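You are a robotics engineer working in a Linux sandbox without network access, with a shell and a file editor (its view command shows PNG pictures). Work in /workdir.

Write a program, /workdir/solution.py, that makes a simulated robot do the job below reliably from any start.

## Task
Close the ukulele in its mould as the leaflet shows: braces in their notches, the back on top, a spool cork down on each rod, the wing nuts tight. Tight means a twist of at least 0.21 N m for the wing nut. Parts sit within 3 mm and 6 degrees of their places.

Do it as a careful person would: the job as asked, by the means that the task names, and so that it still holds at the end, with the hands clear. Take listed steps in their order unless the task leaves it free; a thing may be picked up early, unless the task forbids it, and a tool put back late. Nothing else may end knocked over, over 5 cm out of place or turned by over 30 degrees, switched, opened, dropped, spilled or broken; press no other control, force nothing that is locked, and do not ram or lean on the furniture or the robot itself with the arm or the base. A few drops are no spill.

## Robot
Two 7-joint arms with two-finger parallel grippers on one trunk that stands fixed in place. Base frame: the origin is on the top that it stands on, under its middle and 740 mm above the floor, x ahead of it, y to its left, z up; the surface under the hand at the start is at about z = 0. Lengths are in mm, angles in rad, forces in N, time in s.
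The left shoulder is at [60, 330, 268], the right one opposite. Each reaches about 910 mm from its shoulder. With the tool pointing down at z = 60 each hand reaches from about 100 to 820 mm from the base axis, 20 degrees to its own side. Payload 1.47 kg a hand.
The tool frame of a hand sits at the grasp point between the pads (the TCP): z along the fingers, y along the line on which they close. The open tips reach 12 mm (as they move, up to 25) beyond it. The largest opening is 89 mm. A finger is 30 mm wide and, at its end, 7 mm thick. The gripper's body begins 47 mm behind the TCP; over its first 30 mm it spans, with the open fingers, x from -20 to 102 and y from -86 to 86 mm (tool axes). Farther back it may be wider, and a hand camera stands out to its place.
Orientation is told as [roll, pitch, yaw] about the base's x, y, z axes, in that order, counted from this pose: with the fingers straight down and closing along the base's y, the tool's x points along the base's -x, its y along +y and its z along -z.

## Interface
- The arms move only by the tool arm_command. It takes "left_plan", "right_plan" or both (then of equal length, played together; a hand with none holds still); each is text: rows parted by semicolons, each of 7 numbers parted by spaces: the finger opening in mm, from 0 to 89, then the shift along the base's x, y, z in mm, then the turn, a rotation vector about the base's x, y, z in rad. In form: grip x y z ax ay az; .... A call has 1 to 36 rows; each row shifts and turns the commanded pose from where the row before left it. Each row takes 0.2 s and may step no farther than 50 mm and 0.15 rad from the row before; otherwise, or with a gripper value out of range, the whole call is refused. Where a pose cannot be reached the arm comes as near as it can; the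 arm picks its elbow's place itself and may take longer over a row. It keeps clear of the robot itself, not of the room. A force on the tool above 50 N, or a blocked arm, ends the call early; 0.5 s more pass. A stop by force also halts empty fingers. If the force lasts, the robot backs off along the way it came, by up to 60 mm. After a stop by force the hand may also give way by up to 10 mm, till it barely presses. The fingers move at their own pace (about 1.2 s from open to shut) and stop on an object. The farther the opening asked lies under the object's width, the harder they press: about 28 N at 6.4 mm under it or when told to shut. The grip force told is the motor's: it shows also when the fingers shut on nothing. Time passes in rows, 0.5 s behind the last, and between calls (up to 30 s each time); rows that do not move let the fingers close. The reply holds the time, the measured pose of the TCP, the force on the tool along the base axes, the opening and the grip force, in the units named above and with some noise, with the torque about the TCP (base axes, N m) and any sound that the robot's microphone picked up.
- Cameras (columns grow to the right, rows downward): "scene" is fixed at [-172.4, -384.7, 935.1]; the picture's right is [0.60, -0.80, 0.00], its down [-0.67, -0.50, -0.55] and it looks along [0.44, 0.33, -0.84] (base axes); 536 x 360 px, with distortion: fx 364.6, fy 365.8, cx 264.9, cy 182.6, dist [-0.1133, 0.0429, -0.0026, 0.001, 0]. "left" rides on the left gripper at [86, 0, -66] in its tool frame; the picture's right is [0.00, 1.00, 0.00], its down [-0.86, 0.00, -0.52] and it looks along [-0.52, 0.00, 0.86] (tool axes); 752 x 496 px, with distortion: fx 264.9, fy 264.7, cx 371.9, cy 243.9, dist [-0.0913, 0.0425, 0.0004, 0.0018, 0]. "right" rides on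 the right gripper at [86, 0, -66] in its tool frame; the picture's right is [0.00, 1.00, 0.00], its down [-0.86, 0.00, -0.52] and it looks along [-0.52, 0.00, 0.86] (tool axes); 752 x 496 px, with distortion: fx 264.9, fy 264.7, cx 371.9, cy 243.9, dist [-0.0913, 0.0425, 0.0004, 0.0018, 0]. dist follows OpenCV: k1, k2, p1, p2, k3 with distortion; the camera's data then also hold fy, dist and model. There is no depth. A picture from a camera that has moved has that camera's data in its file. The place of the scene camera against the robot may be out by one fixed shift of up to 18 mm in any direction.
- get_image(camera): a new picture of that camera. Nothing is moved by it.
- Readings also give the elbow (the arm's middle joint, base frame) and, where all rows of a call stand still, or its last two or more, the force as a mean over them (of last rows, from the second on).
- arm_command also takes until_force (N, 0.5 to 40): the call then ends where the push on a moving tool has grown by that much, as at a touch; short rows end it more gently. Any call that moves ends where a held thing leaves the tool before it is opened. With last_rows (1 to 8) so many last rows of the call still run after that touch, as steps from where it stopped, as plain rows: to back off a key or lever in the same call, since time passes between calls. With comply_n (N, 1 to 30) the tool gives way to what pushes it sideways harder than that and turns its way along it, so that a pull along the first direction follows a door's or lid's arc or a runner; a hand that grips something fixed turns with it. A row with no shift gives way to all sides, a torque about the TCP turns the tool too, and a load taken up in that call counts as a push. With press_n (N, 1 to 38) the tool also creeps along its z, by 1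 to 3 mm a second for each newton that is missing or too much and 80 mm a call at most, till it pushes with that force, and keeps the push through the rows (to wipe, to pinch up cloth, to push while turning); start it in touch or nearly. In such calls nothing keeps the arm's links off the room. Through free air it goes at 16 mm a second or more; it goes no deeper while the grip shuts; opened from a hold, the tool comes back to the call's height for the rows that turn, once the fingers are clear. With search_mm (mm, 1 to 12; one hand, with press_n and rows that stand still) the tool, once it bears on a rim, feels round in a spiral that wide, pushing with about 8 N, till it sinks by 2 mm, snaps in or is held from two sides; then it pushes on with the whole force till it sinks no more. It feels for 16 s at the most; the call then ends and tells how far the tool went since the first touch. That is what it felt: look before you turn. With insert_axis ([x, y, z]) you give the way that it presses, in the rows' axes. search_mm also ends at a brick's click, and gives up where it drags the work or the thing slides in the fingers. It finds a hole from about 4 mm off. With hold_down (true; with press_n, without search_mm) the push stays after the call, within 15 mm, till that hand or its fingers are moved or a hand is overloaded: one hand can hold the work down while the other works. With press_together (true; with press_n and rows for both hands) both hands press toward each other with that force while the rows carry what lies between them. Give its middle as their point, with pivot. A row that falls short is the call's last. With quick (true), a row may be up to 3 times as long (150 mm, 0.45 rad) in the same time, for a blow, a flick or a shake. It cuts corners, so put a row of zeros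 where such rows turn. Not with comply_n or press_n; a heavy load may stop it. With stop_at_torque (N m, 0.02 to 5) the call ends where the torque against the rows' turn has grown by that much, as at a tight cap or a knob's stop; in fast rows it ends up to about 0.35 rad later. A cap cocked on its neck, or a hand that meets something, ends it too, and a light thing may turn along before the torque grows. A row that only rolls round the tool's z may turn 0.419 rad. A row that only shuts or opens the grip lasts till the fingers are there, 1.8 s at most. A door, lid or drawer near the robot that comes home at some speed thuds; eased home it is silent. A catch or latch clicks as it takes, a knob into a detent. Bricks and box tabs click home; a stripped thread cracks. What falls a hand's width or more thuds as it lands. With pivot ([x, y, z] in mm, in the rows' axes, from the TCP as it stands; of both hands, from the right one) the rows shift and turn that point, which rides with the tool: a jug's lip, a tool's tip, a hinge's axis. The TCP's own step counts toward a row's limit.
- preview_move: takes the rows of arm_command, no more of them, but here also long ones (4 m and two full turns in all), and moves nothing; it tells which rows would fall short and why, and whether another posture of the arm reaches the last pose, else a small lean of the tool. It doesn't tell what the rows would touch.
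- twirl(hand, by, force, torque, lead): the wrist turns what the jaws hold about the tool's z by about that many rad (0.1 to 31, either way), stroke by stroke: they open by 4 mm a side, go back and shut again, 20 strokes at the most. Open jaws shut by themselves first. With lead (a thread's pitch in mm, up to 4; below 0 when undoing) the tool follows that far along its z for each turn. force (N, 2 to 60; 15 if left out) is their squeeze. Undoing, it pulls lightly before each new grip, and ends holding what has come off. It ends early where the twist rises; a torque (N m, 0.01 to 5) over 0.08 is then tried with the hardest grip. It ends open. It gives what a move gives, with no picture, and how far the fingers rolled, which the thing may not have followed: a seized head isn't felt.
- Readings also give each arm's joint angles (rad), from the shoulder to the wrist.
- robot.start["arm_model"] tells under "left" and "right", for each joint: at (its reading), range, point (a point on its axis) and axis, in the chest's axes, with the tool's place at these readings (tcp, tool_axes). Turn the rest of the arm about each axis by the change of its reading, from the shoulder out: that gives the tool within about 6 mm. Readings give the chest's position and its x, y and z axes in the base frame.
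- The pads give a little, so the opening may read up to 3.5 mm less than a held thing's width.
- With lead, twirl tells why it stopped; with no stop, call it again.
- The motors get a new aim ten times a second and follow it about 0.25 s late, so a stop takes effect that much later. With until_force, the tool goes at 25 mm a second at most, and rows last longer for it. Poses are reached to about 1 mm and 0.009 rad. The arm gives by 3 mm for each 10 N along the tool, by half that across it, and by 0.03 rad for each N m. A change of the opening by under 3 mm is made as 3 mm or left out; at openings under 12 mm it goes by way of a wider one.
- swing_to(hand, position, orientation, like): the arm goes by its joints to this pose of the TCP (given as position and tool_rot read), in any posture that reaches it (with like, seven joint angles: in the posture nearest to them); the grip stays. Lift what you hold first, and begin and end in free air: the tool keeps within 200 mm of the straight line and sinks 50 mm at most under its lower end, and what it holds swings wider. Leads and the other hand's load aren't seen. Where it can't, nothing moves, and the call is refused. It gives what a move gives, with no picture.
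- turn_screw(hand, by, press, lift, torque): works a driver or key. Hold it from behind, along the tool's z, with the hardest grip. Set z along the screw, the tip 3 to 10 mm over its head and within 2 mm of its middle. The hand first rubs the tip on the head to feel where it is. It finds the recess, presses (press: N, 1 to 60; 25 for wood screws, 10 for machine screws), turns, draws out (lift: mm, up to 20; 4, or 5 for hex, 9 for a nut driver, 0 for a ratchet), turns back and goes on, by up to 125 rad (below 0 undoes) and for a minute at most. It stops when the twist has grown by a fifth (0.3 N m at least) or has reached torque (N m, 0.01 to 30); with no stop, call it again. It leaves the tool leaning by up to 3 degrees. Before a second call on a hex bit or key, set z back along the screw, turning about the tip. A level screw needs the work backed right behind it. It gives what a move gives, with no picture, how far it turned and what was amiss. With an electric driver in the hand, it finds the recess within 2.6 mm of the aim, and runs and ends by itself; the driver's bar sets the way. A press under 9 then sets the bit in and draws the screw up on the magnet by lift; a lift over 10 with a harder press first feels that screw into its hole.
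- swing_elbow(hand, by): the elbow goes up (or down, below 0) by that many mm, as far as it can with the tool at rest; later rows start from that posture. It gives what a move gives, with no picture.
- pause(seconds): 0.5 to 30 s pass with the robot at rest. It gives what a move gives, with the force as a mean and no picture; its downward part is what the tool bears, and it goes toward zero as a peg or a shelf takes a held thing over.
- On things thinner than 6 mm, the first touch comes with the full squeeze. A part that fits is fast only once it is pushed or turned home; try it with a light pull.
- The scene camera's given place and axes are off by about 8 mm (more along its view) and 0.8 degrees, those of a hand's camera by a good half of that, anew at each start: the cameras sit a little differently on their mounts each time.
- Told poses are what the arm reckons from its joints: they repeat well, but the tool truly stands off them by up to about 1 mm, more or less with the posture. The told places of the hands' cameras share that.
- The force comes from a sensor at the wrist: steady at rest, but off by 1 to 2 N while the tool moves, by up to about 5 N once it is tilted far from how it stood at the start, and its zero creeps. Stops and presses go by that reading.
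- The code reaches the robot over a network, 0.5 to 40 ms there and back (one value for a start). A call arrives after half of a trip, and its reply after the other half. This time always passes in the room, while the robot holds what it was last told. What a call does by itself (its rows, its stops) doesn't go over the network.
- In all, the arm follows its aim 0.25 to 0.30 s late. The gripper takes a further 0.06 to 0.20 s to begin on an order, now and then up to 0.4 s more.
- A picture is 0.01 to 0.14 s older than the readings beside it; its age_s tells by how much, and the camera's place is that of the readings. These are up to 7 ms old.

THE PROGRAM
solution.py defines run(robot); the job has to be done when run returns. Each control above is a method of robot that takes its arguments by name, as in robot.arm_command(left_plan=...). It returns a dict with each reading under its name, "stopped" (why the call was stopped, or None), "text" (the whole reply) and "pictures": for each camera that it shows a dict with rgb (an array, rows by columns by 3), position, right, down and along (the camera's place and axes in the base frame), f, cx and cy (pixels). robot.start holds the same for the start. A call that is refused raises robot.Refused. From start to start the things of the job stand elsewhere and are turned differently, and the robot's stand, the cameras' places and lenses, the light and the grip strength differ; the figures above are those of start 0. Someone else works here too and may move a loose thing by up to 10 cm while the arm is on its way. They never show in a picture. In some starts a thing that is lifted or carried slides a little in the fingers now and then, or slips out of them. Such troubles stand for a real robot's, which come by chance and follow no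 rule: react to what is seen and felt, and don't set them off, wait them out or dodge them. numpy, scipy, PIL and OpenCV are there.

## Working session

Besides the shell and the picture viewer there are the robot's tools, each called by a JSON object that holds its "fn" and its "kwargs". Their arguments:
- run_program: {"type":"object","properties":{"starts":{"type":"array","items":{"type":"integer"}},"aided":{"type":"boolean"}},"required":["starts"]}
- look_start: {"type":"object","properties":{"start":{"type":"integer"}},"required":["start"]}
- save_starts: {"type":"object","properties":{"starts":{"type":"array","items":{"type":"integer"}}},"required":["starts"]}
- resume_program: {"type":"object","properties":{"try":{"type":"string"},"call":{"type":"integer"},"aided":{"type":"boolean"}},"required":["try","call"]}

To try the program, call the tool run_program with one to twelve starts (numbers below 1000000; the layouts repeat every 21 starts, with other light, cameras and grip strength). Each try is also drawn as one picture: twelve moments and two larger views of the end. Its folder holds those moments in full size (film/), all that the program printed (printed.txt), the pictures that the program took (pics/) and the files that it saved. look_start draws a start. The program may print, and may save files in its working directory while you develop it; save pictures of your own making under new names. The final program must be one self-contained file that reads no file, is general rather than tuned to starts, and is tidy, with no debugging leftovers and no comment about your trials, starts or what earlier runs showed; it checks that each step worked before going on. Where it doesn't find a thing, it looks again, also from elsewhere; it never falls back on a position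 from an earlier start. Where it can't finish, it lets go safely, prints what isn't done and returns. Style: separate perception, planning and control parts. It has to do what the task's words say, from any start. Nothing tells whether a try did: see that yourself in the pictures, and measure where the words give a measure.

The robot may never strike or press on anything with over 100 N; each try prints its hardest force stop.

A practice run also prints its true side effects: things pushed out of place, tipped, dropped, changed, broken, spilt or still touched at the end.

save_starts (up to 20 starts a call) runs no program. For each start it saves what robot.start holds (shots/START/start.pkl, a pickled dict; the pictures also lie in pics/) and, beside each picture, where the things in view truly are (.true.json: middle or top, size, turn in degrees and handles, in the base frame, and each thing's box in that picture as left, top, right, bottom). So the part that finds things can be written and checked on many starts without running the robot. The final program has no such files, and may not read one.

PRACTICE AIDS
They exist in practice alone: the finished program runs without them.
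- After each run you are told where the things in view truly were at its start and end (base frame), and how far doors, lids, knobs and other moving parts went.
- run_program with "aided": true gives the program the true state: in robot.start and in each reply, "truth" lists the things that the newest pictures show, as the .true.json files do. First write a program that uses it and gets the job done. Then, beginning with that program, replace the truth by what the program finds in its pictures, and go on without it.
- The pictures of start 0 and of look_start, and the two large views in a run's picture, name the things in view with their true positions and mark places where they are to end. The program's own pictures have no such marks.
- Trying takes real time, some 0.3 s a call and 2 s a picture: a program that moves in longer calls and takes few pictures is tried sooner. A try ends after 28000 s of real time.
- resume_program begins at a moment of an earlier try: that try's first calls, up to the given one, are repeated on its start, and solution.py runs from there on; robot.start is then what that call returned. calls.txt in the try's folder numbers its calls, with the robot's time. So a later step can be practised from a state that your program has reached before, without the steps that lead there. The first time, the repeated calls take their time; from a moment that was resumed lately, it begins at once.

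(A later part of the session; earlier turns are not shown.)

```bash
cd /workdir; cat src/35_grid.py src/40_picture.py src/50_find.py
```

```text
class Grid:
    """A regular grid over a rectangle of the bench."""

    def __init__(self, low, high, step):
        self.low, self.step = np.array(low, float), step
        xs, ys = (np.arange(a, b + step / 2, step) for a, b in zip(low, high))
        self.xy = np.stack(np.meshgrid(xs, ys, indexing='ij'), -1)
        self.shape = self.xy.shape[:2]

    def at(self, z):
        return np.dstack([self.xy, np.broadcast_to(z, self.shape)])

    def cell(self, points):
        index = np.rint((np.asarray(points)[..., :2] - self.low) / self.step).astype(int)
        return index[..., 0].clip(0, self.shape[0] - 1), index[..., 1].clip(0, self.shape[1] - 1)


# ======================================================================================
# Perception: pictures, and fitting shapes to them
# ======================================================================================

MAT = ((-0.14, 0.11), (-0.05, 0.05), (-0.9, 0.7))


@dataclass
class Camera:
    """What has been learnt about one hand's camera: how it sits on the tool and how the mat looks to it.

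    The frame turns what its arm reckons into poses that hold for both arms."""
    mount: np.ndarray = field(default_factory=CAMERA_IN_TOOL.copy)
    mat_colour: np.ndarray = field(default_factory=lambda: np.zeros(3))
    frame: np.ndarray = field(default_factory=lambda: np.eye(4))


class Picture:
    """One picture of a hand's camera, with the tool's told pose and what the robot itself hides."""

    def __init__(self, data, camera, tool, opening, robot_balls):
        self.camera, self.tool = camera, tool
        self.focus = np.array([data['f'], data.get('fy', data['f'])])
        self.middle = np.array([data['cx'], data['cy']])
        self.distortion = data.get('dist', np.zeros(5))
        self.rgb, self.opening, self.robot_balls = data['rgb'], opening, robot_balls
        self.develop()

    def develop(self):
        """Works out what shows, where the mat is, and the colours against the mat's near them."""
        self.clear = self.not_hidden()
        log = np.log(cv2.GaussianBlur(self.rgb.astype(np.float32), (0, 0), 0.6) + 12)
        log -= self.camera.mat_colour.astype(np.float32)
        mat = (likeness_to(MAT, cv2.GaussianBlur(log, (0, 0), 0.7)) > 0.5) & (self.clear > 0)
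        _, labels, stats, _ = cv2.connectedComponentsWithStats(
            cv2.morphologyEx(mat.astype(np.uint8), cv2.MORPH_OPEN, np.ones((2, 2), np.uint8)), connectivity=4)
        self.mat = (mat & (labels > 0) & (stats[:, cv2.CC_STAT_AREA] > 250)[labels]).astype(np.uint8)
        light, share = (cv2.resize(cv2.GaussianBlur(a[::4, ::4].astype(np.float32), (0, 0), 7), log.shape[1::-1])
                        for a in (log[..., 1] * self.mat, self.mat))
        self.log = ((log - (light / (share + 0.02))[..., None]) * 4096).astype(np.int16)

    @property
    def pose(self):
        return self.camera.frame @ self.tool @ self.camera.mount

    def pixels(self, points):
        """Where points of the camera's frame show; far outside the picture if they can't."""
        k1, k2, p1, p2, k3 = self.distortion
        n = points[..., :2] / np.maximum(points[..., 2:], 1.0)
        r2 = dot(n, n)[..., None]
        n, r2 = n * np.sqrt(np.minimum(1, 4 / (r2 + 1e-9))), np.minimum(r2, 4)
        skew = np.array([p2, p1])
        n = n * (1 + r2 * (k1 + r2 * (k2 + r2 * k3)) + 2 * dot(n, skew)[..., None]) + r2 * skew
        return self.middle + self.focus * n

    def project(self, points):
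        return self.pixels(carry(inverse(self.pose), points))

    def not_hidden(self):
        clear, opening = np.ones(self.rgb.shape[:2], np.uint8), self.opening
        clear[int(self.middle[1] + 0.76 * self.focus[1]):] = 0
        tip, from_tool = finger_reach(opening), inverse(self.camera.mount)
        for side in (1, -1):
            link = np.vstack([corners((-17, 17), (opening / 2 - 2, opening / 2 + 16), (tip - 36,)),
                              corners((-17, 17), (10, opening / 2 + 50), (tip - 72,))]) * (1, side, 1)
            for solid in (finger_box(opening, side), link):
                paint(clear, self.pixels(carry(from_tool, solid)), 0)
        for ball in self.robot_balls:
            middle = carry(inverse(self.pose), ball[:3])
            if middle[2] > ball[3]:
                paint(clear, self.pixels(middle + circle(ball[3] + 4) @ triad(middle, X)[:, ::-1].T), 0)
        return cv2.erode(clear, np.ones((5, 5), np.uint8), borderValue=0)

    def with_fingers(self):
        """The same picture with nothing counted as hidden."""
        bare = copy.copy(self)
        bare.clear = np.ones_like(self.clear)
        return bare

    def sample(self, image, pixels, outside=cv2.BORDER_REPLICATE):
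        pixels = np.asarray(pixels, np.float32)
        values = cv2.remap(image, pixels if pixels.ndim == 3 else pixels[None], None, cv2.INTER_LINEAR,
                           borderMode=outside)
        return values if pixels.ndim == 3 else values[0]

    def colours(self, pixels):
        return self.sample(self.log, pixels) / np.float32(4096)

    def shows(self, pixels):
        return self.sample(self.clear, pixels, cv2.BORDER_CONSTANT) > 0

    def likeness(self, colour, points):
        """How well the picture fits a colour at some points, and whether it shows them."""
        pixels = self.project(points)
        seen = self.shows(pixels)
        return (likeness_to(colour, self.colours(pixels)) * seen).astype(np.float32), seen


def likeness_to(colour, log, softness=(0.16, 0.04, 0.16)):
    red, green, blue = np.moveaxis(log, -1, 0)
    likeness = 1.0
    for value, (low, high), soft in zip((red - blue, green - (red + blue) / 2, green), colour, softness):
        likeness = likeness * np.clip(0.5 + np.minimum(value - low, high - value) / soft, 0, 1)
    return likeness


def paint(image, pixels, value):
    """Fills the convex hull of some pixels."""
    cv2.fillConvexPoly(image, cv2.convexHull(np.rint(pixels * 16).astype(np.int32)), value, shift=4)


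def within(hull, pixels):
    """Whether pixels lie in a convex polygon."""
    sides, offsets = np.roll(hull, -1, 0) - hull, pixels[:, None] - hull
    return (sides[:, 0] * offsets[..., 1] - sides[:, 1] * offsets[..., 0] >= 0).all(1)


def edge_points(shape, picture, T, spacing=2.5):
    """Points on the edges that a shape shows, at pose T in the camera's frame.

    Gives their places on the shape, their pixels, the outward directions there, and their tints."""
    def pixels_of(points):
        return picture.pixels(carry(T, points))

    rings = []
    for solid in shape.solids + shape.covers:
        points = carry(T, solid)
        flat = 100 * points[:, :2] / np.maximum(points[:, 2:], 1.0)
        rings.append(solid[cv2.convexHull(flat.astype(np.float32), returnPoints=False)[:, 0]])
    up = (picture.pose @ T)[2, :3]
    lines = [(line, tint) for line, tint in shape.lines if unit(np.cross(np.roll(line, -1, 0), line).sum(0)) @ up > 0.7]
    found = []
    for i, (ring, tint) in enumerate([(ring, shape.tint) for ring in rings[:len(shape.solids)]] + lines):
        ring = np.vstack([ring, ring[:1]])
        run = np.r_[0, np.cumsum(norm(np.diff(pixels_of(ring), axis=0)) + 1e-6)]
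        at = np.linspace(0, run[-1], int(np.clip(run[-1] / spacing, 8, 200)), endpoint=False) + 0.5
        points, before, after = (np.stack([np.interp(at + d, run, ring[:, k], period=run[-1]) for k in range(3)], -1)
                                 for d in (0, -1, 1))
        pixels, along = pixels_of(points), unit(pixels_of(after) - pixels_of(before))
        outward = along[:, ::-1] * (1, -1)
        keep = picture.shows(pixels)
        for j, other in enumerate(rings):
            if i < len(shape.solids) and j != i:
                keep &= ~within(pixels_of(other), pixels + outward)
        found.append((points[keep], pixels[keep], outward[keep], np.tile(tint, (keep.sum(), 1))))
    return [np.concatenate(column) for column in zip(*found)]


def edge_offsets(picture, pixels, outward, tints, reach):
    """How far outward of each pixel the tint falls off, and how steeply."""
    steps = np.arange(-reach - 2, reach + 2.1, 0.5)
    line = pixels[:, None] + outward[:, None] * steps[:, None]
    along = (outward[:, ::-1] * (1, -1))[:, None]
    profile = sum(dot(picture.colours(line + k * along), tints[:, None]) for k in (-1, 0, 1)) / 3
    fall = -2 * gaussian_filter1d(profile, 1.2, order=1, mode='nearest')
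    inner = fall[:, 1:-1]
    peaks = (inner >= fall[:, :-2]) & (inner > fall[:, 2:]) & picture.shows(line)[:, 1:-1] & (abs(steps[1:-1]) <= reach)
    merit = peaks * np.sqrt(inner.clip(0)) / (1 + (steps[1:-1] / reach) ** 2)
    rows, best = np.arange(len(pixels)), merit.argmax(1) + 1
    a, b, c = fall[rows, best - 1], fall[rows, best], fall[rows, best + 1]
    return steps[best] + 0.25 * (c - a) / np.maximum(2 * b - a - c, 1e-6), b * (merit.max(1) > 0)


def agreement(shape, picture, T):
    """The share of a shape's edges, at pose T, that the picture bears out; 0 if it shows too few."""
    _, pixels, outward, tints = edge_points(shape, picture, inverse(picture.pose) @ T)
    if len(pixels) < 12:
        return 0.0
    offset, steepness = edge_offsets(picture, pixels, outward, tints, 2)
    return float(np.mean(np.clip(steepness / 0.08, 0, 1) * np.clip(1.75 - abs(offset), 0, 1)))


def fit(shape, pictures, locate, spread, reaches, start=None):
    """Finds the values for which the shape's edges lie on those in the pictures.

    locate(values, picture) is the shape's pose in that camera's frame; the values are expected
    around zero with the given spread. Blur may move all edges a little outward or inward."""
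    spread = np.array(spread, float)
    values = np.zeros(len(spread)) if start is None else start
    for reach in reaches:
        slopes, misses, weights = [], [], []
        for picture in pictures:
            points, pixels, outward, tints = edge_points(shape, picture, locate(values, picture))
            if len(points) < 4:
                continue
            offset, steepness = edge_offsets(picture, pixels, outward, tints, reach)
            moved = [picture.pixels(carry(locate(values + step, picture), points)) for step in np.diag(spread) / 100]
            slopes.append(np.c_[100 * dot(np.array(moved) - pixels, outward).T, np.full(len(points), 0.3)])
            misses.append(offset)
            weights.append(np.clip((steepness - 0.02) / 0.08, 0, 1))
        if not slopes:
            break
        J, miss, weight = np.vstack(slopes), np.concatenate(misses), np.concatenate(weights)
        step = np.zeros(len(spread) + 1)
        for _ in range(5):
            w = 2 * weight / (1 + ((miss - J @ step) / (0.4 * reach)) ** 2) ** 2
            step = np.linalg.solve(J.T @ (J * w[:, None]) + np.eye(len(step)),
                                   J.T @ (w * miss) - np.r_[values / spread, 0])
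        values = values + step[:-1] * spread
    return values


# ======================================================================================
# Perception: the mould and the parts
# ======================================================================================

BOARD_COLOUR = ((0.55, 1.5), (-0.3, 0.15), (-2, 1))


def learn_mat_colour(camera, pictures):
    """The mat is the bluest colour that fills much of the pictures."""
    log = np.log(np.concatenate([cv2.blur(p.rgb, (4, 4))[::4, ::4][p.clear[::4, ::4] > 0] for p in pictures]) + 12.0)
    blue = log[:, 2] - log[:, 0]
    counts, bins = np.histogram(blue, np.arange(-0.5, 1, 0.01))
    counts = gaussian_filter1d(counts / len(blue), 2)
    peaks = np.flatnonzero((counts > 0.005) & (counts >= np.maximum(np.roll(counts, 1), np.roll(counts, -1))))
    camera.mat_colour = np.median(log[abs(blue - bins[peaks[-1]]) < 0.04], 0)
    for picture in pictures:
        picture.develop()


def peaks_of(score, least, apart, most):
    """The cells of the highest local maxima."""
    tops = np.argwhere((score > least) & (score >= cv2.dilate(score, np.ones((apart, apart), np.uint8))))
    kept = []
    for cell in tops[np.argsort(-score[tuple(tops.T)])][:200]:
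        if len(kept) < most and all(abs(cell - other).max() > apart / 2 for other in kept):
            kept.append(cell)
    return [tuple(cell) for cell in kept]


def outline_matches(likeness, seen, grid, outline, yaws, rim, least, most):
    """Places where an outline, filled, covers the colour while a rim around it doesn't.

    Gives (score, spot) pairs; a perfect match scores 1."""
    reach = int((norm(outline).max() + rim) / grid.step) + 2
    margin = 2 * int(rim / grid.step) + 1
    best, best_yaw = np.zeros(grid.shape, np.float32), np.zeros(grid.shape)
    for yaw in yaws:
        inside = np.zeros((2 * reach + 1,) * 2, np.uint8)
        corners_at = carry(turn(Z, yaw), outline)[:, 1::-1] / grid.step + reach
        cv2.fillPoly(inside, [np.rint(corners_at * 16).astype(np.int32)], 1, shift=4)
        around = cv2.dilate(inside, cv2.getStructuringElement(cv2.MORPH_ELLIPSE, (margin, margin))) - inside
        kernel = (inside / inside.sum() - around / around.sum()).astype(np.float32)
        score = cv2.filter2D(likeness + np.float32(0.3) * ~seen, -1, kernel, borderType=cv2.BORDER_REPLICATE)
        best_yaw[score > best], best = yaw, np.maximum(best, score)
    return [(best[cell], shift(*grid.xy[cell]) @ turn(Z, best_yaw[cell]))
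            for cell in peaks_of(best, least, 2 * int(12 / grid.step) + 1, most)]


def around(xy, radius, step):
    return Grid(np.array(xy[:2]) - radius, np.array(xy[:2]) + radius, step)


def find_mould(pictures):
    """The mould's pose, roughly, or None."""
    outline = np.array([(-112, -155, 0), (-112, 155, 0), (112, 155, 0), (112, -155, 0)], float)
    best, least = None, 0.5
    for picture in pictures:
        grid = around(place(picture.pose), 600, 5)
        likeness, seen = picture.likeness(BOARD_COLOUR, grid.at(BOARD_TOP))
        for _, spot in outline_matches(likeness, seen, grid, outline, np.radians(range(0, 180, 5)), 25, 0.35, 2):
            for guess in (spot, spot @ turn(Z, math.pi)):
                T = guess @ twist(fit(MOULD, [picture], lambda v, p: inverse(p.pose) @ guess @ twist(v),
                                      (15, 15, 8, 0.01, 0.01, 0.1), (14, 10, 6, 4, 2, 2)))
                belief = agreement(Shape([], WARM, MOULD.lines), picture, T)
                if belief > least:
                    best, least = shift(*place(T)[:2]) @ turn(Z, heading(T)), belief
    return best


def calibrate(camera, pictures, mould):
    """Fits a camera's place on its hand and the mould's pose, as that hand reckons it.

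    The fingers tell best where the camera sits, and the mould from several sides which way it looks."""
    tips = shift(z=finger_reach(pictures[0].opening))

    def mount(v):
        return tips @ twist(v) @ inverse(tips) @ camera.mount

    def fit_to_mould(spread, reaches):
        v = fit(MOULD, pictures, lambda v, p: inverse(p.tool @ mount(v[4:])) @ mould @ shift(*v[:3]) @ turn(Z, v[3]),
                spread, reaches)
        return mount(v[4:]), mould @ shift(*v[:3]) @ turn(Z, v[3])

    camera.mount, mould = fit_to_mould((6, 6, 0.01, 0.03, 3, 3, 5, 0.007, 0.007, 0.007), (14, 10, 6, 4, 3, 2))
    camera.mount = mount(fit(fingers(pictures[0].opening), [picture.with_fingers() for picture in pictures],
                             lambda v, p: inverse(mount(v)), (2, 2, 2, 1e-4, 1e-4, 1e-4), (6, 4, 3, 2, 2)))
    camera.mount, mould = fit_to_mould((2, 2, 2, 0.005, 0.003, 0.003, 0.003, 0.005, 0.005, 0.005), (4, 3, 2, 2))
    for picture in pictures:
        picture.develop()
    return mould


class Floor:
    """The mat and the flat tops on it, each a convex outline with its height."""

    def __init__(self, tops=()):
        self.tops = [(convex_outline(points)[:, :2], height) for points, height in tops]

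    def height(self, points):
        height = np.zeros(len(points))
        for outline, top in self.tops:
            height[within(outline, points[:, :2])] = top
        return height

    def spot(self, kind, near):
        """The frame under a part that has settled about there; a brace may lean from one top to another."""
        level = shift(*place(near)[:2]) @ turn(Z, heading(near))
        run = np.linspace(0.5, kind.length / 2 if kind in BRACES else 1, 40)
        behind, ahead = (self.height(carry(level, side * run[:, None] * X)) for side in (-1, 1))
        slopes = (ahead - behind[:, None]) / (run + run[:, None])
        middles = behind[:, None] + slopes * run[:, None]
        return level @ shift(z=middles.max()) @ turn(Y, -math.atan(slopes.flat[middles.argmax()]))


def refine(part, pictures, floor, reaches=(8, 5, 3, 2, 2)):
    """Moves a lying part to where the pictures show it."""
    kind, rest = part.kind, part.kind.rests[part.rest]
    spread = (8, 8, 0.5, 0.04, 0.015, 0.2) if kind in BRACES else (8, 8, 0.4, 0.01, 0.01, 0.3)
    for stage in (reaches[:-2], reaches[-2:]):
        spot = floor.spot(kind, part.spot)
        values = fit(kind.shape, pictures, lambda v, p: inverse(p.pose) @ spot @ twist(v) @ rest, spread, stage)
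        part.pose = spot @ twist(values) @ rest
    part.belief = np.mean([agreement(kind.shape, picture, part.pose) for picture in pictures]) - kind.doubts[part.rest]
    return part


def seen_from_above(pictures, colour, points):
    """How well the pictures fit a colour at some points, and whether any shows them; steep views count most."""
    total = weights = 0.0
    for picture in pictures:
        likeness, seen = picture.likeness(colour, points)
        weight = seen * unit(place(picture.pose) - points)[..., 2] ** 12
        total, weights = total + weight * likeness, weights + weight
    return (total / np.maximum(weights, 1e-9)).astype(np.float32), weights > 0


def best_views(pictures, points, count):
    """The nearest and steepest pictures that show the points, taken from different places."""
    def merit(picture):
        sight = place(picture.pose) - points.mean(0)
        return picture.shows(picture.project(points)).mean() ** 3 * unit(sight)[2] ** 3 / norm(sight)

    views = []
    for picture in sorted((picture for picture in pictures if merit(picture) > 0), key=merit, reverse=True):
        if all(norm(place(picture.pose) - place(view.pose)) > 40 for view in views):
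            views.append(picture)
    return views[:count]


def brace_at(spot, pictures, height):
    """The kind of brace whose length fits a pale bar best, its spot, and a score."""
    run, matches = np.arange(-170.0, 171.0), []
    lines = [spot @ turn(Z, yaw) @ shift(0, side) for yaw in np.radians((-3, -1.5, 0, 1.5, 3)) for side in (-1.5, 0, 1.5)]
    (pale, shown), (left, _), (right, _) = (
        seen_from_above(pictures, BRACES[0].colour, np.array([carry(line, run[:, None] * X + (0, side, height))
                                                              for line in lines])) for side in (0, 9, -9))
    profiles = np.where(shown, np.clip(3 * (pale - np.minimum(left, right)) - 1, -1, 1), -0.3)
    for (line, profile), kind in itertools.product(zip(lines, profiles), BRACES):
        scores = np.convolve(profile, np.ones(int(kind.length)), 'same') * (abs(run) < kind.length / 2)
        matches.append((kind, line @ shift(run[scores.argmax()]), scores.max()))
    return max(matches, key=lambda match: match[2])


def guesses_in(pictures, kind, grid, level, allowed):
    """For each likely place of such a part on a top of that level, its score and the ways it may lie there."""
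    def matches(height, outline, yaws, rim, least):
        likeness, seen = seen_from_above(pictures, kind.colour, grid.at(level + height))
        return [(min(1, score / least / 2), spot) for score, spot in
                outline_matches(likeness, seen, grid, outline, np.radians(yaws), rim, least, 30) if allowed(place(spot))]

    if kind in BRACES:
        bar = convex_outline(corners((-40, 40), (-2.5, 2.5), (0,)))
        bars = [brace_at(spot, pictures, level + 12) for _, spot in matches(12, bar, range(0, 180, 4), 9, 0.25)]
        return [(score / like.length, [Part(like, spot @ rest, i) for i, rest in enumerate(like.rests)])
                for like, spot, score in sorted(bars, key=lambda bar: -bar[2]) if score > 0.5 * like.length]
    if kind is BRACE_REST:
        found, yaws = matches(4, convex_outline(kind.points), range(0, 180, 2), 14, 0.3)[:2], [0]
    elif kind is BACK:
        found, yaws = matches(2, body_line(4, 0), range(0, 360, 6), 16, 0.35)[:2], [0, 180]
    elif kind is SPOOL:
        found, yaws = matches(14, circle(17), [0], 12, 0.4)[:10], range(0, 180, 30)
    else:
        found, yaws = matches(7, circle(14), [0], 12, 0.13)[:10], range(0, 360, 30)
    return [(score, [Part(kind, spot @ turn(Z, math.radians(yaw)) @ rest, i) for i, rest in enumerate(kind.rests)
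                     for yaw in (yaws[:1] if kind is SPOOL and not i else yaws)]) for score, spot in found]


def overlaps(a, b):
    """Whether two findings stand for the same part."""
    if a.kind in BRACES and b.kind in BRACES:
        along, across = abs(carry(inverse(a.spot), place(b.spot))[:2])
        return along < a.kind.length / 2 + 30 and across < 8 and abs(a.spot[:3, 0] @ b.spot[:3, 0]) > 0.97
    return a.kind is b.kind and norm(place(a.pose) - place(b.pose)) < a.kind.length / 2


def find_parts(kind, pictures, grid, floor, allowed, level=0.0):
    """The parts of a kind (of any length, for braces) within a grid, surest first."""
    found = []
    for score, guesses in guesses_in(pictures, kind, grid, level, allowed):
        if any(overlaps(part, guesses[0]) for part in found):
            continue
        views = best_views(pictures, guesses[0].points + level * Z, 4)
        if not views:
            continue
        guesses = sorted((refine(guess, views[:3], floor, (6, 4, 2)) for guess in guesses), key=lambda g: -g.belief)
        views = sorted(views, key=lambda view: -agreement(guesses[0].kind.shape, view, guesses[0].pose))[:3]
        part = max((refine(guess, views, floor, (4, 3, 2, 2)) for guess in guesses[:4]), key=lambda g: g.belief)
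        part.belief *= score
        if part.belief > 0.5 and not any(overlaps(other, part) for other in found):
            found.append(part)
    return sorted(found, key=lambda part: -part.belief)
```

```bash
cd /workdir; cat src/52_check.py src/55_bench.py src/60_space.py src/62_views.py src/64_grasps.py
```

```text
# ======================================================================================
# Perception: closer looks
# ======================================================================================

def shows_enough(picture, part):
    return picture.shows(picture.project(part.points)).mean() > 0.3


def in_fingers(held, picture):
    """The held part as a picture shows it; it may have slid and swivelled between the pads."""
    pads = shift(z=finger_reach(picture.opening) - 5)
    from_tool = inverse(picture.camera.mount)

    def slid(v):
        return pads @ twist((v[0], v[1], v[2], 0, v[3], 0)) @ inverse(pads) @ held.pose

    T = slid(fit(held.kind.shape, [picture], lambda v, p: from_tool @ slid(v), (2, 0.2, 0.7, 0.03), (12, 8, 5, 3, 3)))
    return replace(held, pose=T, belief=agreement(held.kind.shape, picture, picture.pose @ from_tool @ T))


# ======================================================================================
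# Perception: the bench
# ======================================================================================

LEVELS = np.array([5, 9, 15, 20, 28, 38, 50, 62, 73, 84, 92, 98, 106, 114, 123, 132, 143, 155, 167, 180, 205, 235, 275,
                   2000], np.float32)
TALLEST, WALL = LEVELS[-2:]


class Bench:
    """A map of how high things may stand. Each line of sight that ends on the mat proves its way free."""

    def __init__(self, shoulders, robot_balls):
        self.grid = Grid((-250, -900), (900, 1100), 2.5)
        self.carved = np.full(self.grid.shape, TALLEST)
        self.mat_views = np.zeros(self.grid.shape, np.uint8)
        self.robot_room = np.concatenate([circle(ball[3] + 30, count=8) + ball[:3] for ball in robot_balls]
                                         + [corners((0, 520), (-450, 450), (0,))])
        for middle, radius, height in ([(s, 230, 155) for s in shoulders] + [(s, 85, 0) for s in shoulders]
                                       + [(CAMERA_POST[0], 65, 0)]):
            self.lower(circle(radius) + middle[:3], height)

    def cells(self, points):
        return (np.asarray(points)[:, 1::-1] - self.grid.low[::-1]) / self.grid.step

    def mask(self, polygon, margin=0.0):
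        mask = np.zeros(self.grid.shape, np.uint8)
        cv2.fillPoly(mask, [np.rint(self.cells(polygon) * 16).astype(np.int32)], 1, shift=4)
        size = 2 * round(margin / self.grid.step) + 1
        return cv2.dilate(mask, cv2.getStructuringElement(cv2.MORPH_ELLIPSE, (size, size))) > 0

    def lower(self, polygon, height):
        mask = self.mask(polygon)
        self.carved[mask] = np.minimum(self.carved[mask], height)

    def carve(self, picture):
        ground = picture.sample(picture.mat, picture.project(self.grid.at(0)), cv2.BORDER_CONSTANT)
        self.mat_views = cv2.add(self.mat_views, self.clear_sight(place(picture.pose), ground))

    def clear_sight(self, eye, ground):
        """Lowers the map to the lines of sight from an eye to the cells where it sees the ground."""
        ground = cv2.erode(ground * (norm(self.grid.xy - eye[:2]) < 1.8 * eye[2]), np.ones((2, 2), np.uint8))
        foot = self.cells(eye[None])[0]
        for z in np.r_[0, LEVELS[LEVELS < min(eye[2] - 40, TALLEST)]]:
            scale = 1 - z / eye[2]
            free = cv2.warpAffine(ground * 255, np.c_[scale * np.eye(2), (1 - scale) * foot], ground.shape[::-1])
            self.carved[(free > 200) & (self.carved > z)] = z
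        return ground

    def mat_outline(self):
        seen = cv2.morphologyEx((self.mat_views > 0).astype(np.uint8), cv2.MORPH_OPEN, np.ones((3, 3), np.uint8))
        _, labels, stats, _ = cv2.connectedComponentsWithStats(seen)
        areas = stats[1:, cv2.CC_STAT_AREA]
        large = np.r_[False, areas > 0.1 * areas.max(initial=0)][labels]
        return convex_outline(np.vstack([self.grid.at(0)[large], circle(10)]))

    def take_out(self, part, pictures):
        """Clears a part's own lump from the map; from now on its model stands for it."""
        for polygon, _ in footprints(part):
            mask = self.mask(polygon, 5)
            self.carved[mask] = 0
            for picture in pictures if part.kind is BACK else ():
                flat = mask & (picture.likeness(BACK.colour, self.grid.at(0))[0] > 0.5)
                self.clear_sight(place(picture.pose), flat.astype(np.uint8))

    def lean_leaflet_back(self, heights, mould):
        """The leaflet behind the mould leans away from its foot, farther than sight lines to the mat can prove."""
        behind = self.mask(convex_outline(carry(mould, LEAFLET_GROUND)))
        rise = LEAFLET_SLOPE * self.grid.xy[..., 0]
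        foot = np.where(behind, cv2.dilate(heights, np.ones((1, 7), np.uint8)) - rise, np.inf)
        heights[behind] = np.minimum(heights, np.minimum.accumulate(foot, 0) + rise)[behind]

    def heights(self, mould, parts):
        """The map with the walls, the mould and the given parts in it.

        The bench stands against walls ahead and on the right; it is open behind and adjoins another on the left."""
        mat = self.mat_outline()
        heights = self.carved.copy()
        if mould is not None:
            heights[self.mask(convex_outline(carry(mould, BOARD)), 5)] = 0
        heights = cv2.morphologyEx(heights, cv2.MORPH_OPEN, np.ones((3, 3), np.uint8))
        if mould is not None:
            self.lean_leaflet_back(heights, mould)
        heights[self.grid.xy[..., 0] < mat[:, 0].min() + 10] = 0
        room = convex_outline(np.vstack([mat, mat - 500 * X, mat + 420 * Y, self.robot_room]))
        heights[~self.mask(room)] = WALL
        stamps = [stamp for part in parts for stamp in footprints(part)]
        if mould is not None:
            heights[self.mask(convex_outline(carry(mould, BOARD * (0.99, 0.993, 1))))] = BOARD_TOP
            heights[self.mask(carry(mould, body_line(3, 0)))] = RIM
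            heights[self.mask(carry(mould, body_line(-11, 0)))] = BODY_FLOOR
            stamps += [(carry(mould, solid), top) for solid, top in MOULD_FITTINGS]
        for polygon, top in stamps:
            mask = self.mask(polygon)
            heights[mask] = np.maximum(heights[mask], top)
        return heights


def convex_outline(points):
    return points[cv2.convexHull(points[:, :2].astype(np.float32), returnPoints=False)[:, 0]]


def footprints(part):
    """Outlines from above, each with its height, that cover a part."""
    shape = part.kind.shape
    outlines = [convex_outline(carry(part.pose, solid)) for solid in shape.solids + shape.covers]
    outlines += [carry(part.pose, line) for line, _ in shape.lines if not shape.solids]
    tops = [carry(part.pose, points)[:, 2].max() for points in shape.solids + shape.covers + [l for l, _ in shape.lines]]
    return list(zip(outlines, tops))


# ======================================================================================
# Planning: free space and arm motions
# ======================================================================================

class Space:
    """Distances to the things on the bench, from a map of their heights."""

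    def __init__(self, grid, heights):
        self.grid = grid
        self.sideways = np.stack([
            np.maximum(cv2.distanceTransform((heights <= below).astype(np.uint8), cv2.DIST_L2, 5).clip(0, 500) - 0.5, 0)
            for below in np.r_[0, LEVELS[:-1]]], -1) * grid.step

    def clearance(self, points):
        above = np.maximum(points[..., 2:] - LEVELS, 0)
        return np.sqrt((self.sideways[self.grid.cell(points)] ** 2 + above ** 2).min(-1))


def ball_gaps(a, a_radii, b, b_radii):
    """The narrowest gap between two sets of balls."""
    squares = dot(a, a)[..., :, None] + dot(b, b)[..., None, :] - 2 * a @ transposed(b)
    return (np.sqrt(np.maximum(squares, 0)) - a_radii[:, None] - b_radii).min((-1, -2))


class Mover:
    """Plans collision-free motions for one arm while the other one stands still."""

    SWING_MARGIN = 22.0
    JOINT_WEIGHTS = np.array([1.0, 1.0, 1.0, 0.8, 0.6, 0.6, 0.3])

    def __init__(self, arm, joints, space, other_balls):
        self.arm, self.joints, self.space = arm, joints, space
        self.others = np.vstack([CAMERA_POST, other_balls])

    def tool_gap(self, T, balls):
        """The gap between balls that ride on the tool and the things on the bench."""
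        points = balls[:, :3] @ transposed(T[..., :3, :3]) + T[..., None, :3, 3]
        above_bench = np.where(balls[:, 3] > BLADE, points[..., 2], np.inf)
        return (np.minimum(self.space.clearance(points), above_bench) - balls[:, 3]).min(-1)

    def arm_gap(self, q, balls):
        """The gap between the arm's links and the bench, and between the robot's parts."""
        middles, T = self.arm.balls(q)
        radii, link = ARM_BALLS[:, 4], self.arm.ball_links
        tool = balls[:, :3] @ transposed(T[..., :3, :3]) + T[..., None, :3, 3]
        moving, low, high = link > 1, link <= 2, link >= 5
        everything = np.concatenate([middles[..., moving, :], tool], -2)
        front = np.concatenate([middles[..., high, :], tool], -2)
        return np.min([
            (np.minimum(self.space.clearance(middles[..., moving, :]), middles[..., moving, 2]) - radii[moving]).min(-1),
            ball_gaps(everything, np.r_[radii[moving], balls[:, 3]], self.others[:, :3], self.others[:, 3]),
            ball_gaps(front, np.r_[radii[high], balls[:, 3]], middles[..., low, :], radii[low]),
            ball_gaps(tool, balls[:, 3], middles[..., link == 3, :], radii[link == 3]),
            ball_gaps(tool, balls[:, 3], middles[..., link == 5, :], radii[link == 5]) + 15], 0)

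    def gap(self, q, balls):
        return np.minimum(self.arm_gap(q, balls), self.tool_gap(self.arm.forward(q), balls))

    def travel(self, q0, q1):
        return norm((q1 - q0) * self.JOINT_WEIGHTS)

    def awkwardness(self, q):
        """Low for postures with the elbow up, the wrist untwisted and the joints off their limits."""
        elbow = self.arm.balls(q)[0][..., 13, 2]
        room = np.minimum(q - self.arm.limits[:, 0], self.arm.limits[:, 1] - q)
        return (0.6 * abs(q[..., 2]) + 0.5 * abs(q[..., 4]) + (565 - elbow) / 250
                + 3 * np.maximum(0.4 - room, 0).sum(-1))

    def postures(self, poses, balls, roll=0.0, margin=10.0):
        """The postures at the first pose from which the arm can follow all poses, best first.

        At the last pose the wrist must also be free to roll on by the given angle."""
        q = cost = None
        for T in reversed(poses):
            options = self.arm.postures(T)
            if q is None and roll:
                options = options[abs(options[:, 6] + self.arm.roll_sign * roll) < self.arm.limits[6, 1] - 0.25]
            own = self.awkwardness(options) / len(poses)
            if q is not None and len(options):
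                jumps = abs(options[:, None] - q).max(-1)
                own = own + np.where(jumps < 0.6, cost + 0.5 * jumps, np.inf).min(1)
            best = np.argsort(own)[:60]
            best = best[np.isfinite(own[best])]
            if not len(best):
                return np.zeros((0, 7)), np.zeros(0)
            gap = self.arm_gap(options[best], balls)
            keep = gap > margin
            q, cost = options[best][keep], (own[best] + np.maximum(30 - gap, 0) / 30)[keep]
            if not len(q):
                break
        order = np.argsort(cost)
        return q[order], cost[order]

    def swing_is_free(self, q0, q1, balls, margin):
        share = np.linspace(0, 1, 3 + int(self.travel(q0, q1) / 0.04))[:, None]
        q = q0 + share * (q1 - q0)
        path = self.arm.forward(q)[:, :3, 3]
        off_line = norm(path - path[0] - share * (path[-1] - path[0])).max()
        sink = min(path[0, 2], path[-1, 2]) - path[:, 2].min()
        if off_line > 170 or sink > 35:
            return False
        return bool((self.gap(q[1:-1:4], balls) > margin).all() and (self.gap(q[1:-1], balls) > margin).all())

    def route(self, q0, q1, balls, rng, direct=True):
        """Postures that lead from q0 to q1 by swings of the joints, or None (a lazy road map)."""
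        margin = min(self.SWING_MARGIN, self.gap(np.array([q0, q1]), balls).min() - 2)
        if direct and self.swing_is_free(q0, q1, balls, margin):
            return [q1]
        for spread in (0.15, 0.35, 0.7, 1.0):
            share = np.clip(rng.random((250, 1)) + spread * rng.normal(size=(250, 7)) / 2, 0, 1)
            q = q0 + share * (q1 - q0) + spread * rng.normal(size=(250, 7)) * (0.7, 1, 0.7, 1, 0.7, 1, 0.3)
            q = np.clip(q, self.arm.limits[:, 0] + 0.2, self.arm.limits[:, 1] - 0.2)
            q = np.vstack([q0, q1, q[self.gap(q, balls) > self.SWING_MARGIN + 10]])
            lengths = self.travel(q, q[:, None]) ** 1.5 + 1.0
            lengths[0, 1] = lengths[1, 0] = np.inf
            proven = set()
            for _ in range(250):
                before = dijkstra(lengths, indices=1, return_predecessors=True)[1]
                if before[0] < 0:
                    break
                path = [0]
                while path[-1] != 1:
                    path.append(before[path[-1]])
                for a, b in zip(path, path[1:]):
                    if (a, b) not in proven and not self.swing_is_free(q[a], q[b], balls, margin):
                        lengths[a, b] = lengths[b, a] = np.inf
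                        break
                    proven.add((a, b))
                else:
                    return list(q[path[1:]])
        return None


# ======================================================================================
# Planning: where to look from, and where to wait
# ======================================================================================

def viewing(eye, target, yaw):
    """The tool pose that has the camera at the eye, with the clear part of its picture on the target."""
    sight = unit(np.asarray(target, float) - eye)
    T = pose(R=spin(unit(np.cross(sight, Z)), math.acos(-sight[2]))) @ tool_pose((0, 0, 0), yaw, 0.26)
    return shift(*(eye - carry(T, place(CAMERA_IN_TOOL)))) @ T


def views_of(target, eye, yaw):
    """Tool poses that show a target, each with a cost for how far it strays from the wanted eye and yaw."""
    steps = [(0, 0, 0), (0, 0, 90)] + [step for radius in (70, 150, 260) for step in circle(radius, count=6)]
    return [(norm(np.array(step)) / 120 + abs(turned) / 1.5, viewing(np.add(eye, step), target, yaw + turned))
            for step in steps for turned in np.radians((0, 40, -40, 90, -90, 180))]


def survey_plan(mould, again):
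    """Targets, eyes and yaws that cover the bench around the mould; they differ each time.

    The first time some views look in from outside, over the things that stand around."""
    height, aside, yaw = (430, 0, 0.0) if not again else (350, 100 * (again % 2), 0.9 * again)
    views = []
    for row, y in enumerate(range(aside - 420, aside + 421, 210)):
        columns = [(-220, yaw + math.pi / 2 * (-1) ** row), (60, yaw)] + [(230, yaw)] * (y < -100)
        views += [((x, y, 0), (x - 40 * (x > 100), y, height), turned) for x, turned in columns[::(-1) ** row]]
    if not again:
        views.insert(0, ((0, -600, 0), (0, -660, 400), 0))
        views.insert(7, ((290, -130, 0), (330, -130, 410), math.pi))
        views += [((40, 560, 0), (40, 620, 400), 0), ((290, 170, 0), (330, 170, 410), math.pi)]
    return [(place(mould) + target, place(mould) + eye, turned) for target, eye, turned in views]


def waiting_postures(mover):
    """Postures with the hand drawn in, all round the arm's foot."""
    found = []
    for radius, azimuth in itertools.product((260, 380), np.radians(range(-150, 180, 30))):
        where = shift(*mover.arm.points[0]) @ turn(Z, azimuth) @ shift(radius, 0, 130)
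        found += list(mover.postures([tool_pose(place(where), azimuth + math.pi)], OPEN_TOOL)[0][:1])
    return np.array(found).reshape(-1, 7)


# ======================================================================================
# Planning: grasps
# ======================================================================================

STAND_UP = 1.08  # the pitch at which a part that was taken lying is put down, so that it falls upright
NUT_ROLL = 4.4  # how far the wrist has to be able to turn over a nut


@dataclass(eq=False)
class Grasp:
    """The tool's pose in a part's frame, the part's width there, and the opening to come with.

    Its use tells what it is good for besides carrying: to 'seat' the part, to 'stand' it up, or to
    'pass' it to the other hand. A cramped one has a finger so near the board that it goes by feel."""
    tool: np.ndarray
    width: float
    opening: float
    cost: float
    use: str = 'carry'
    cramped: bool = False


def pinch(x, y, low, yaw, pitch, width):
    """The tool pose whose finger tips, shut on that width, meet over (x, y) and end at the height low."""
    lean, toward_corner = tool_pose((0, 0, 0), yaw, pitch), np.clip(pitch * 30, -11, 11)
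    tip = carry(lean, (-toward_corner, 0, finger_reach(width)))
    return shift(*((x, y, low + (15 - abs(toward_corner)) * abs(math.sin(pitch))) - tip)) @ lean


BY_THE_HUB = pinch(0, 0, 4, 0, 0, 13.7)


@functools.cache
def grasps_of(kind, rest):
    """The ways to take a part that lies in one of its rests."""
    found, quarter = [], math.pi / 2
    upright, leaning, steep = (0,), (0.15, 0.3, -0.15, -0.3), (0.55, -0.5, 0.8)
    any_pitch = upright + leaning + steep

    def add(use, x, y, low, yaws, pitches, width, rooms, cost=0.0):
        for yaw, pitch, (rank, room) in itertools.product(yaws, pitches, enumerate(rooms)):
            tool = inverse(kind.rests[rest]) @ pinch(x, y, low, yaw, pitch, width)
            found.append(Grasp(tool, width, round(width + room), cost + 2.5 * abs(pitch) + 0.3 * rank, use))

    if kind in BRACES:
        end = kind.length / 2
        for x, (low, cost) in itertools.product((0, 12, -12, end - 30, 30 - end, end - 12, 12 - end),
                                                ((1.5, 0), (4, 1)) if rest else ((3, 0), (6.5, 0.6))):
            if rest:
                add('pass' if abs(x) > 14 else 'carry', x, 0, low, (0, math.pi), any_pitch, 13, (17, 9), cost + 0.5)
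            else:
                add('seat' if abs(x) < 15 else 'carry', x, 0, low, (0, math.pi), upright + leaning, 7, (17, 9), cost + abs(x) / 30)
                add('carry', x, 0, low, (0, math.pi), steep, 7, (17, 9), cost + abs(x) / 30)
    elif kind is BACK:
        add('seat', 0, -8.5, 8, (quarter, -quarter), any_pitch, 22, (22,))
    elif kind is SPOOL:
        add('seat', 0, 0, 4, (0,), upright + leaning + steep[:2], 37, (18, 10))
        add('carry', 0, 0, 4, (0,), steep[2:], 37, (18, 10))
    elif not rest:
        add('seat', 0, 0, 11, (0, math.pi), upright, 2.6, (19,))
        add('carry', 0, 0, 10, (0, math.pi), leaning + steep, 2.6, (19,))
        add('carry', 0, 0, 7, (quarter, -quarter), any_pitch, 32.6, (14,), 0.5)
    else:
        add('stand', 0, -12, 1.3, (quarter,), upright, 32.6, (14, 9))
        add('carry', 0, 0, 1.3, (0, math.pi), any_pitch, 16.8, (14, 9), 0.3)
        for yaw in np.radians(range(0, 360, 10)):
            points = carry(turn(Z, -yaw) @ kind.rests[rest], kind.points)
            a, b = points[points[:, 1].argmin()], points[points[:, 1].argmax()]
            width, skew = b[1] - a[1], abs(b[0] - a[0])
            for slack in (0, 1, -1) if skew < 0.65 * width else ():
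                x, y, _ = carry(turn(Z, yaw), (a + b) / 2 + slack * (12.5 - skew / 2) * X)
                add('carry', x, y, 1.3, (yaw,), any_pitch if not slack else upright + leaning, width, (14, 9),
                    0.2 + 2 * skew / width + 0.3 * abs(slack))
    return found


def cramped_grasps(part, floor):
    """Pinches of a brace that lies along a low edge: one finger goes down hard by its side, as far as it can."""
    width, height = (13, 7) if part.rest else (7, 13)
    end, found, gap = part.kind.length / 2, [], 0.8
    for x, side in itertools.product((end - 3, 3 - end), (1, -1)):
        soles = [corners((x - 15, x + 15), side * np.array(span), (0,))
                 for span in ((width / 2 + gap, width / 2 + gap + 7), (-width / 2 - 15, -width / 2 - 8))]
        soles = [carry(part.spot, sole[abs(sole[:, 0]) < end]) for sole in soles]
        top = carry(part.spot, (x, 0, height))[2]
        depth = min(top - floor.height(np.vstack(soles)).max(), height - 1.5, 7)
        if depth > -1 and floor.height(carry(part.spot, [(x, side * (width / 2 + d), 0) for d in range(4, 16)])).any():
            for yaw, pitch, lean in itertools.product((0, math.pi), (0, 0.3, -0.3, 0.55, -0.5), (0, 0.15, 0.3)):
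                edge = shift(0, side * (width / 2 + gap), height - max(depth, 3))
                tool = edge @ turn(X, side * lean) @ shift(0, -side * (width + 9) / 2) @ pinch(x, 0, 0, yaw, pitch, width)
                cost = 6 - depth / 3 + (2.5 + max(0, 6 - depth)) * abs(pitch) + 3 * lean
                found.append(Grasp(inverse(part.kind.rests[part.rest]) @ tool, width, width + 9, cost,
                                   'pass' if part.rest else 'carry', cramped=True))
    return found


@functools.cache
def receiving_grasps(kind, given):
    """The ways in which the other hand can take a brace by its sides, that is held by its edges."""
    given_x = place(given.tool)[0]
    x = given_x - math.copysign(46, given_x) if abs(given_x) < 46 else 0
    return [Grasp(turn(X, flip) @ shift(z=-6.5) @ pinch(x, 0, 3, yaw, 0, 7), 7, 30, 0)
            for flip in (0, math.pi) for yaw in (0, math.pi)]


def part_balls(part):
    """Balls that cover a part."""
    points = part.kind.points
    if part.kind in BRACES:
        points = np.linspace(-X, X, 15) * part.kind.length / 2
    elif len(points) > 30:
        points = points[::len(points) // 24]
    return np.c_[carry(part.pose, points), np.full(len(points), BLADE if part.kind in BRACES else 2)]


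def laden_balls(kind, grasp, opening):
    return np.vstack([tool_balls(opening), part_balls(Part(kind, inverse(grasp.tool)))])
```

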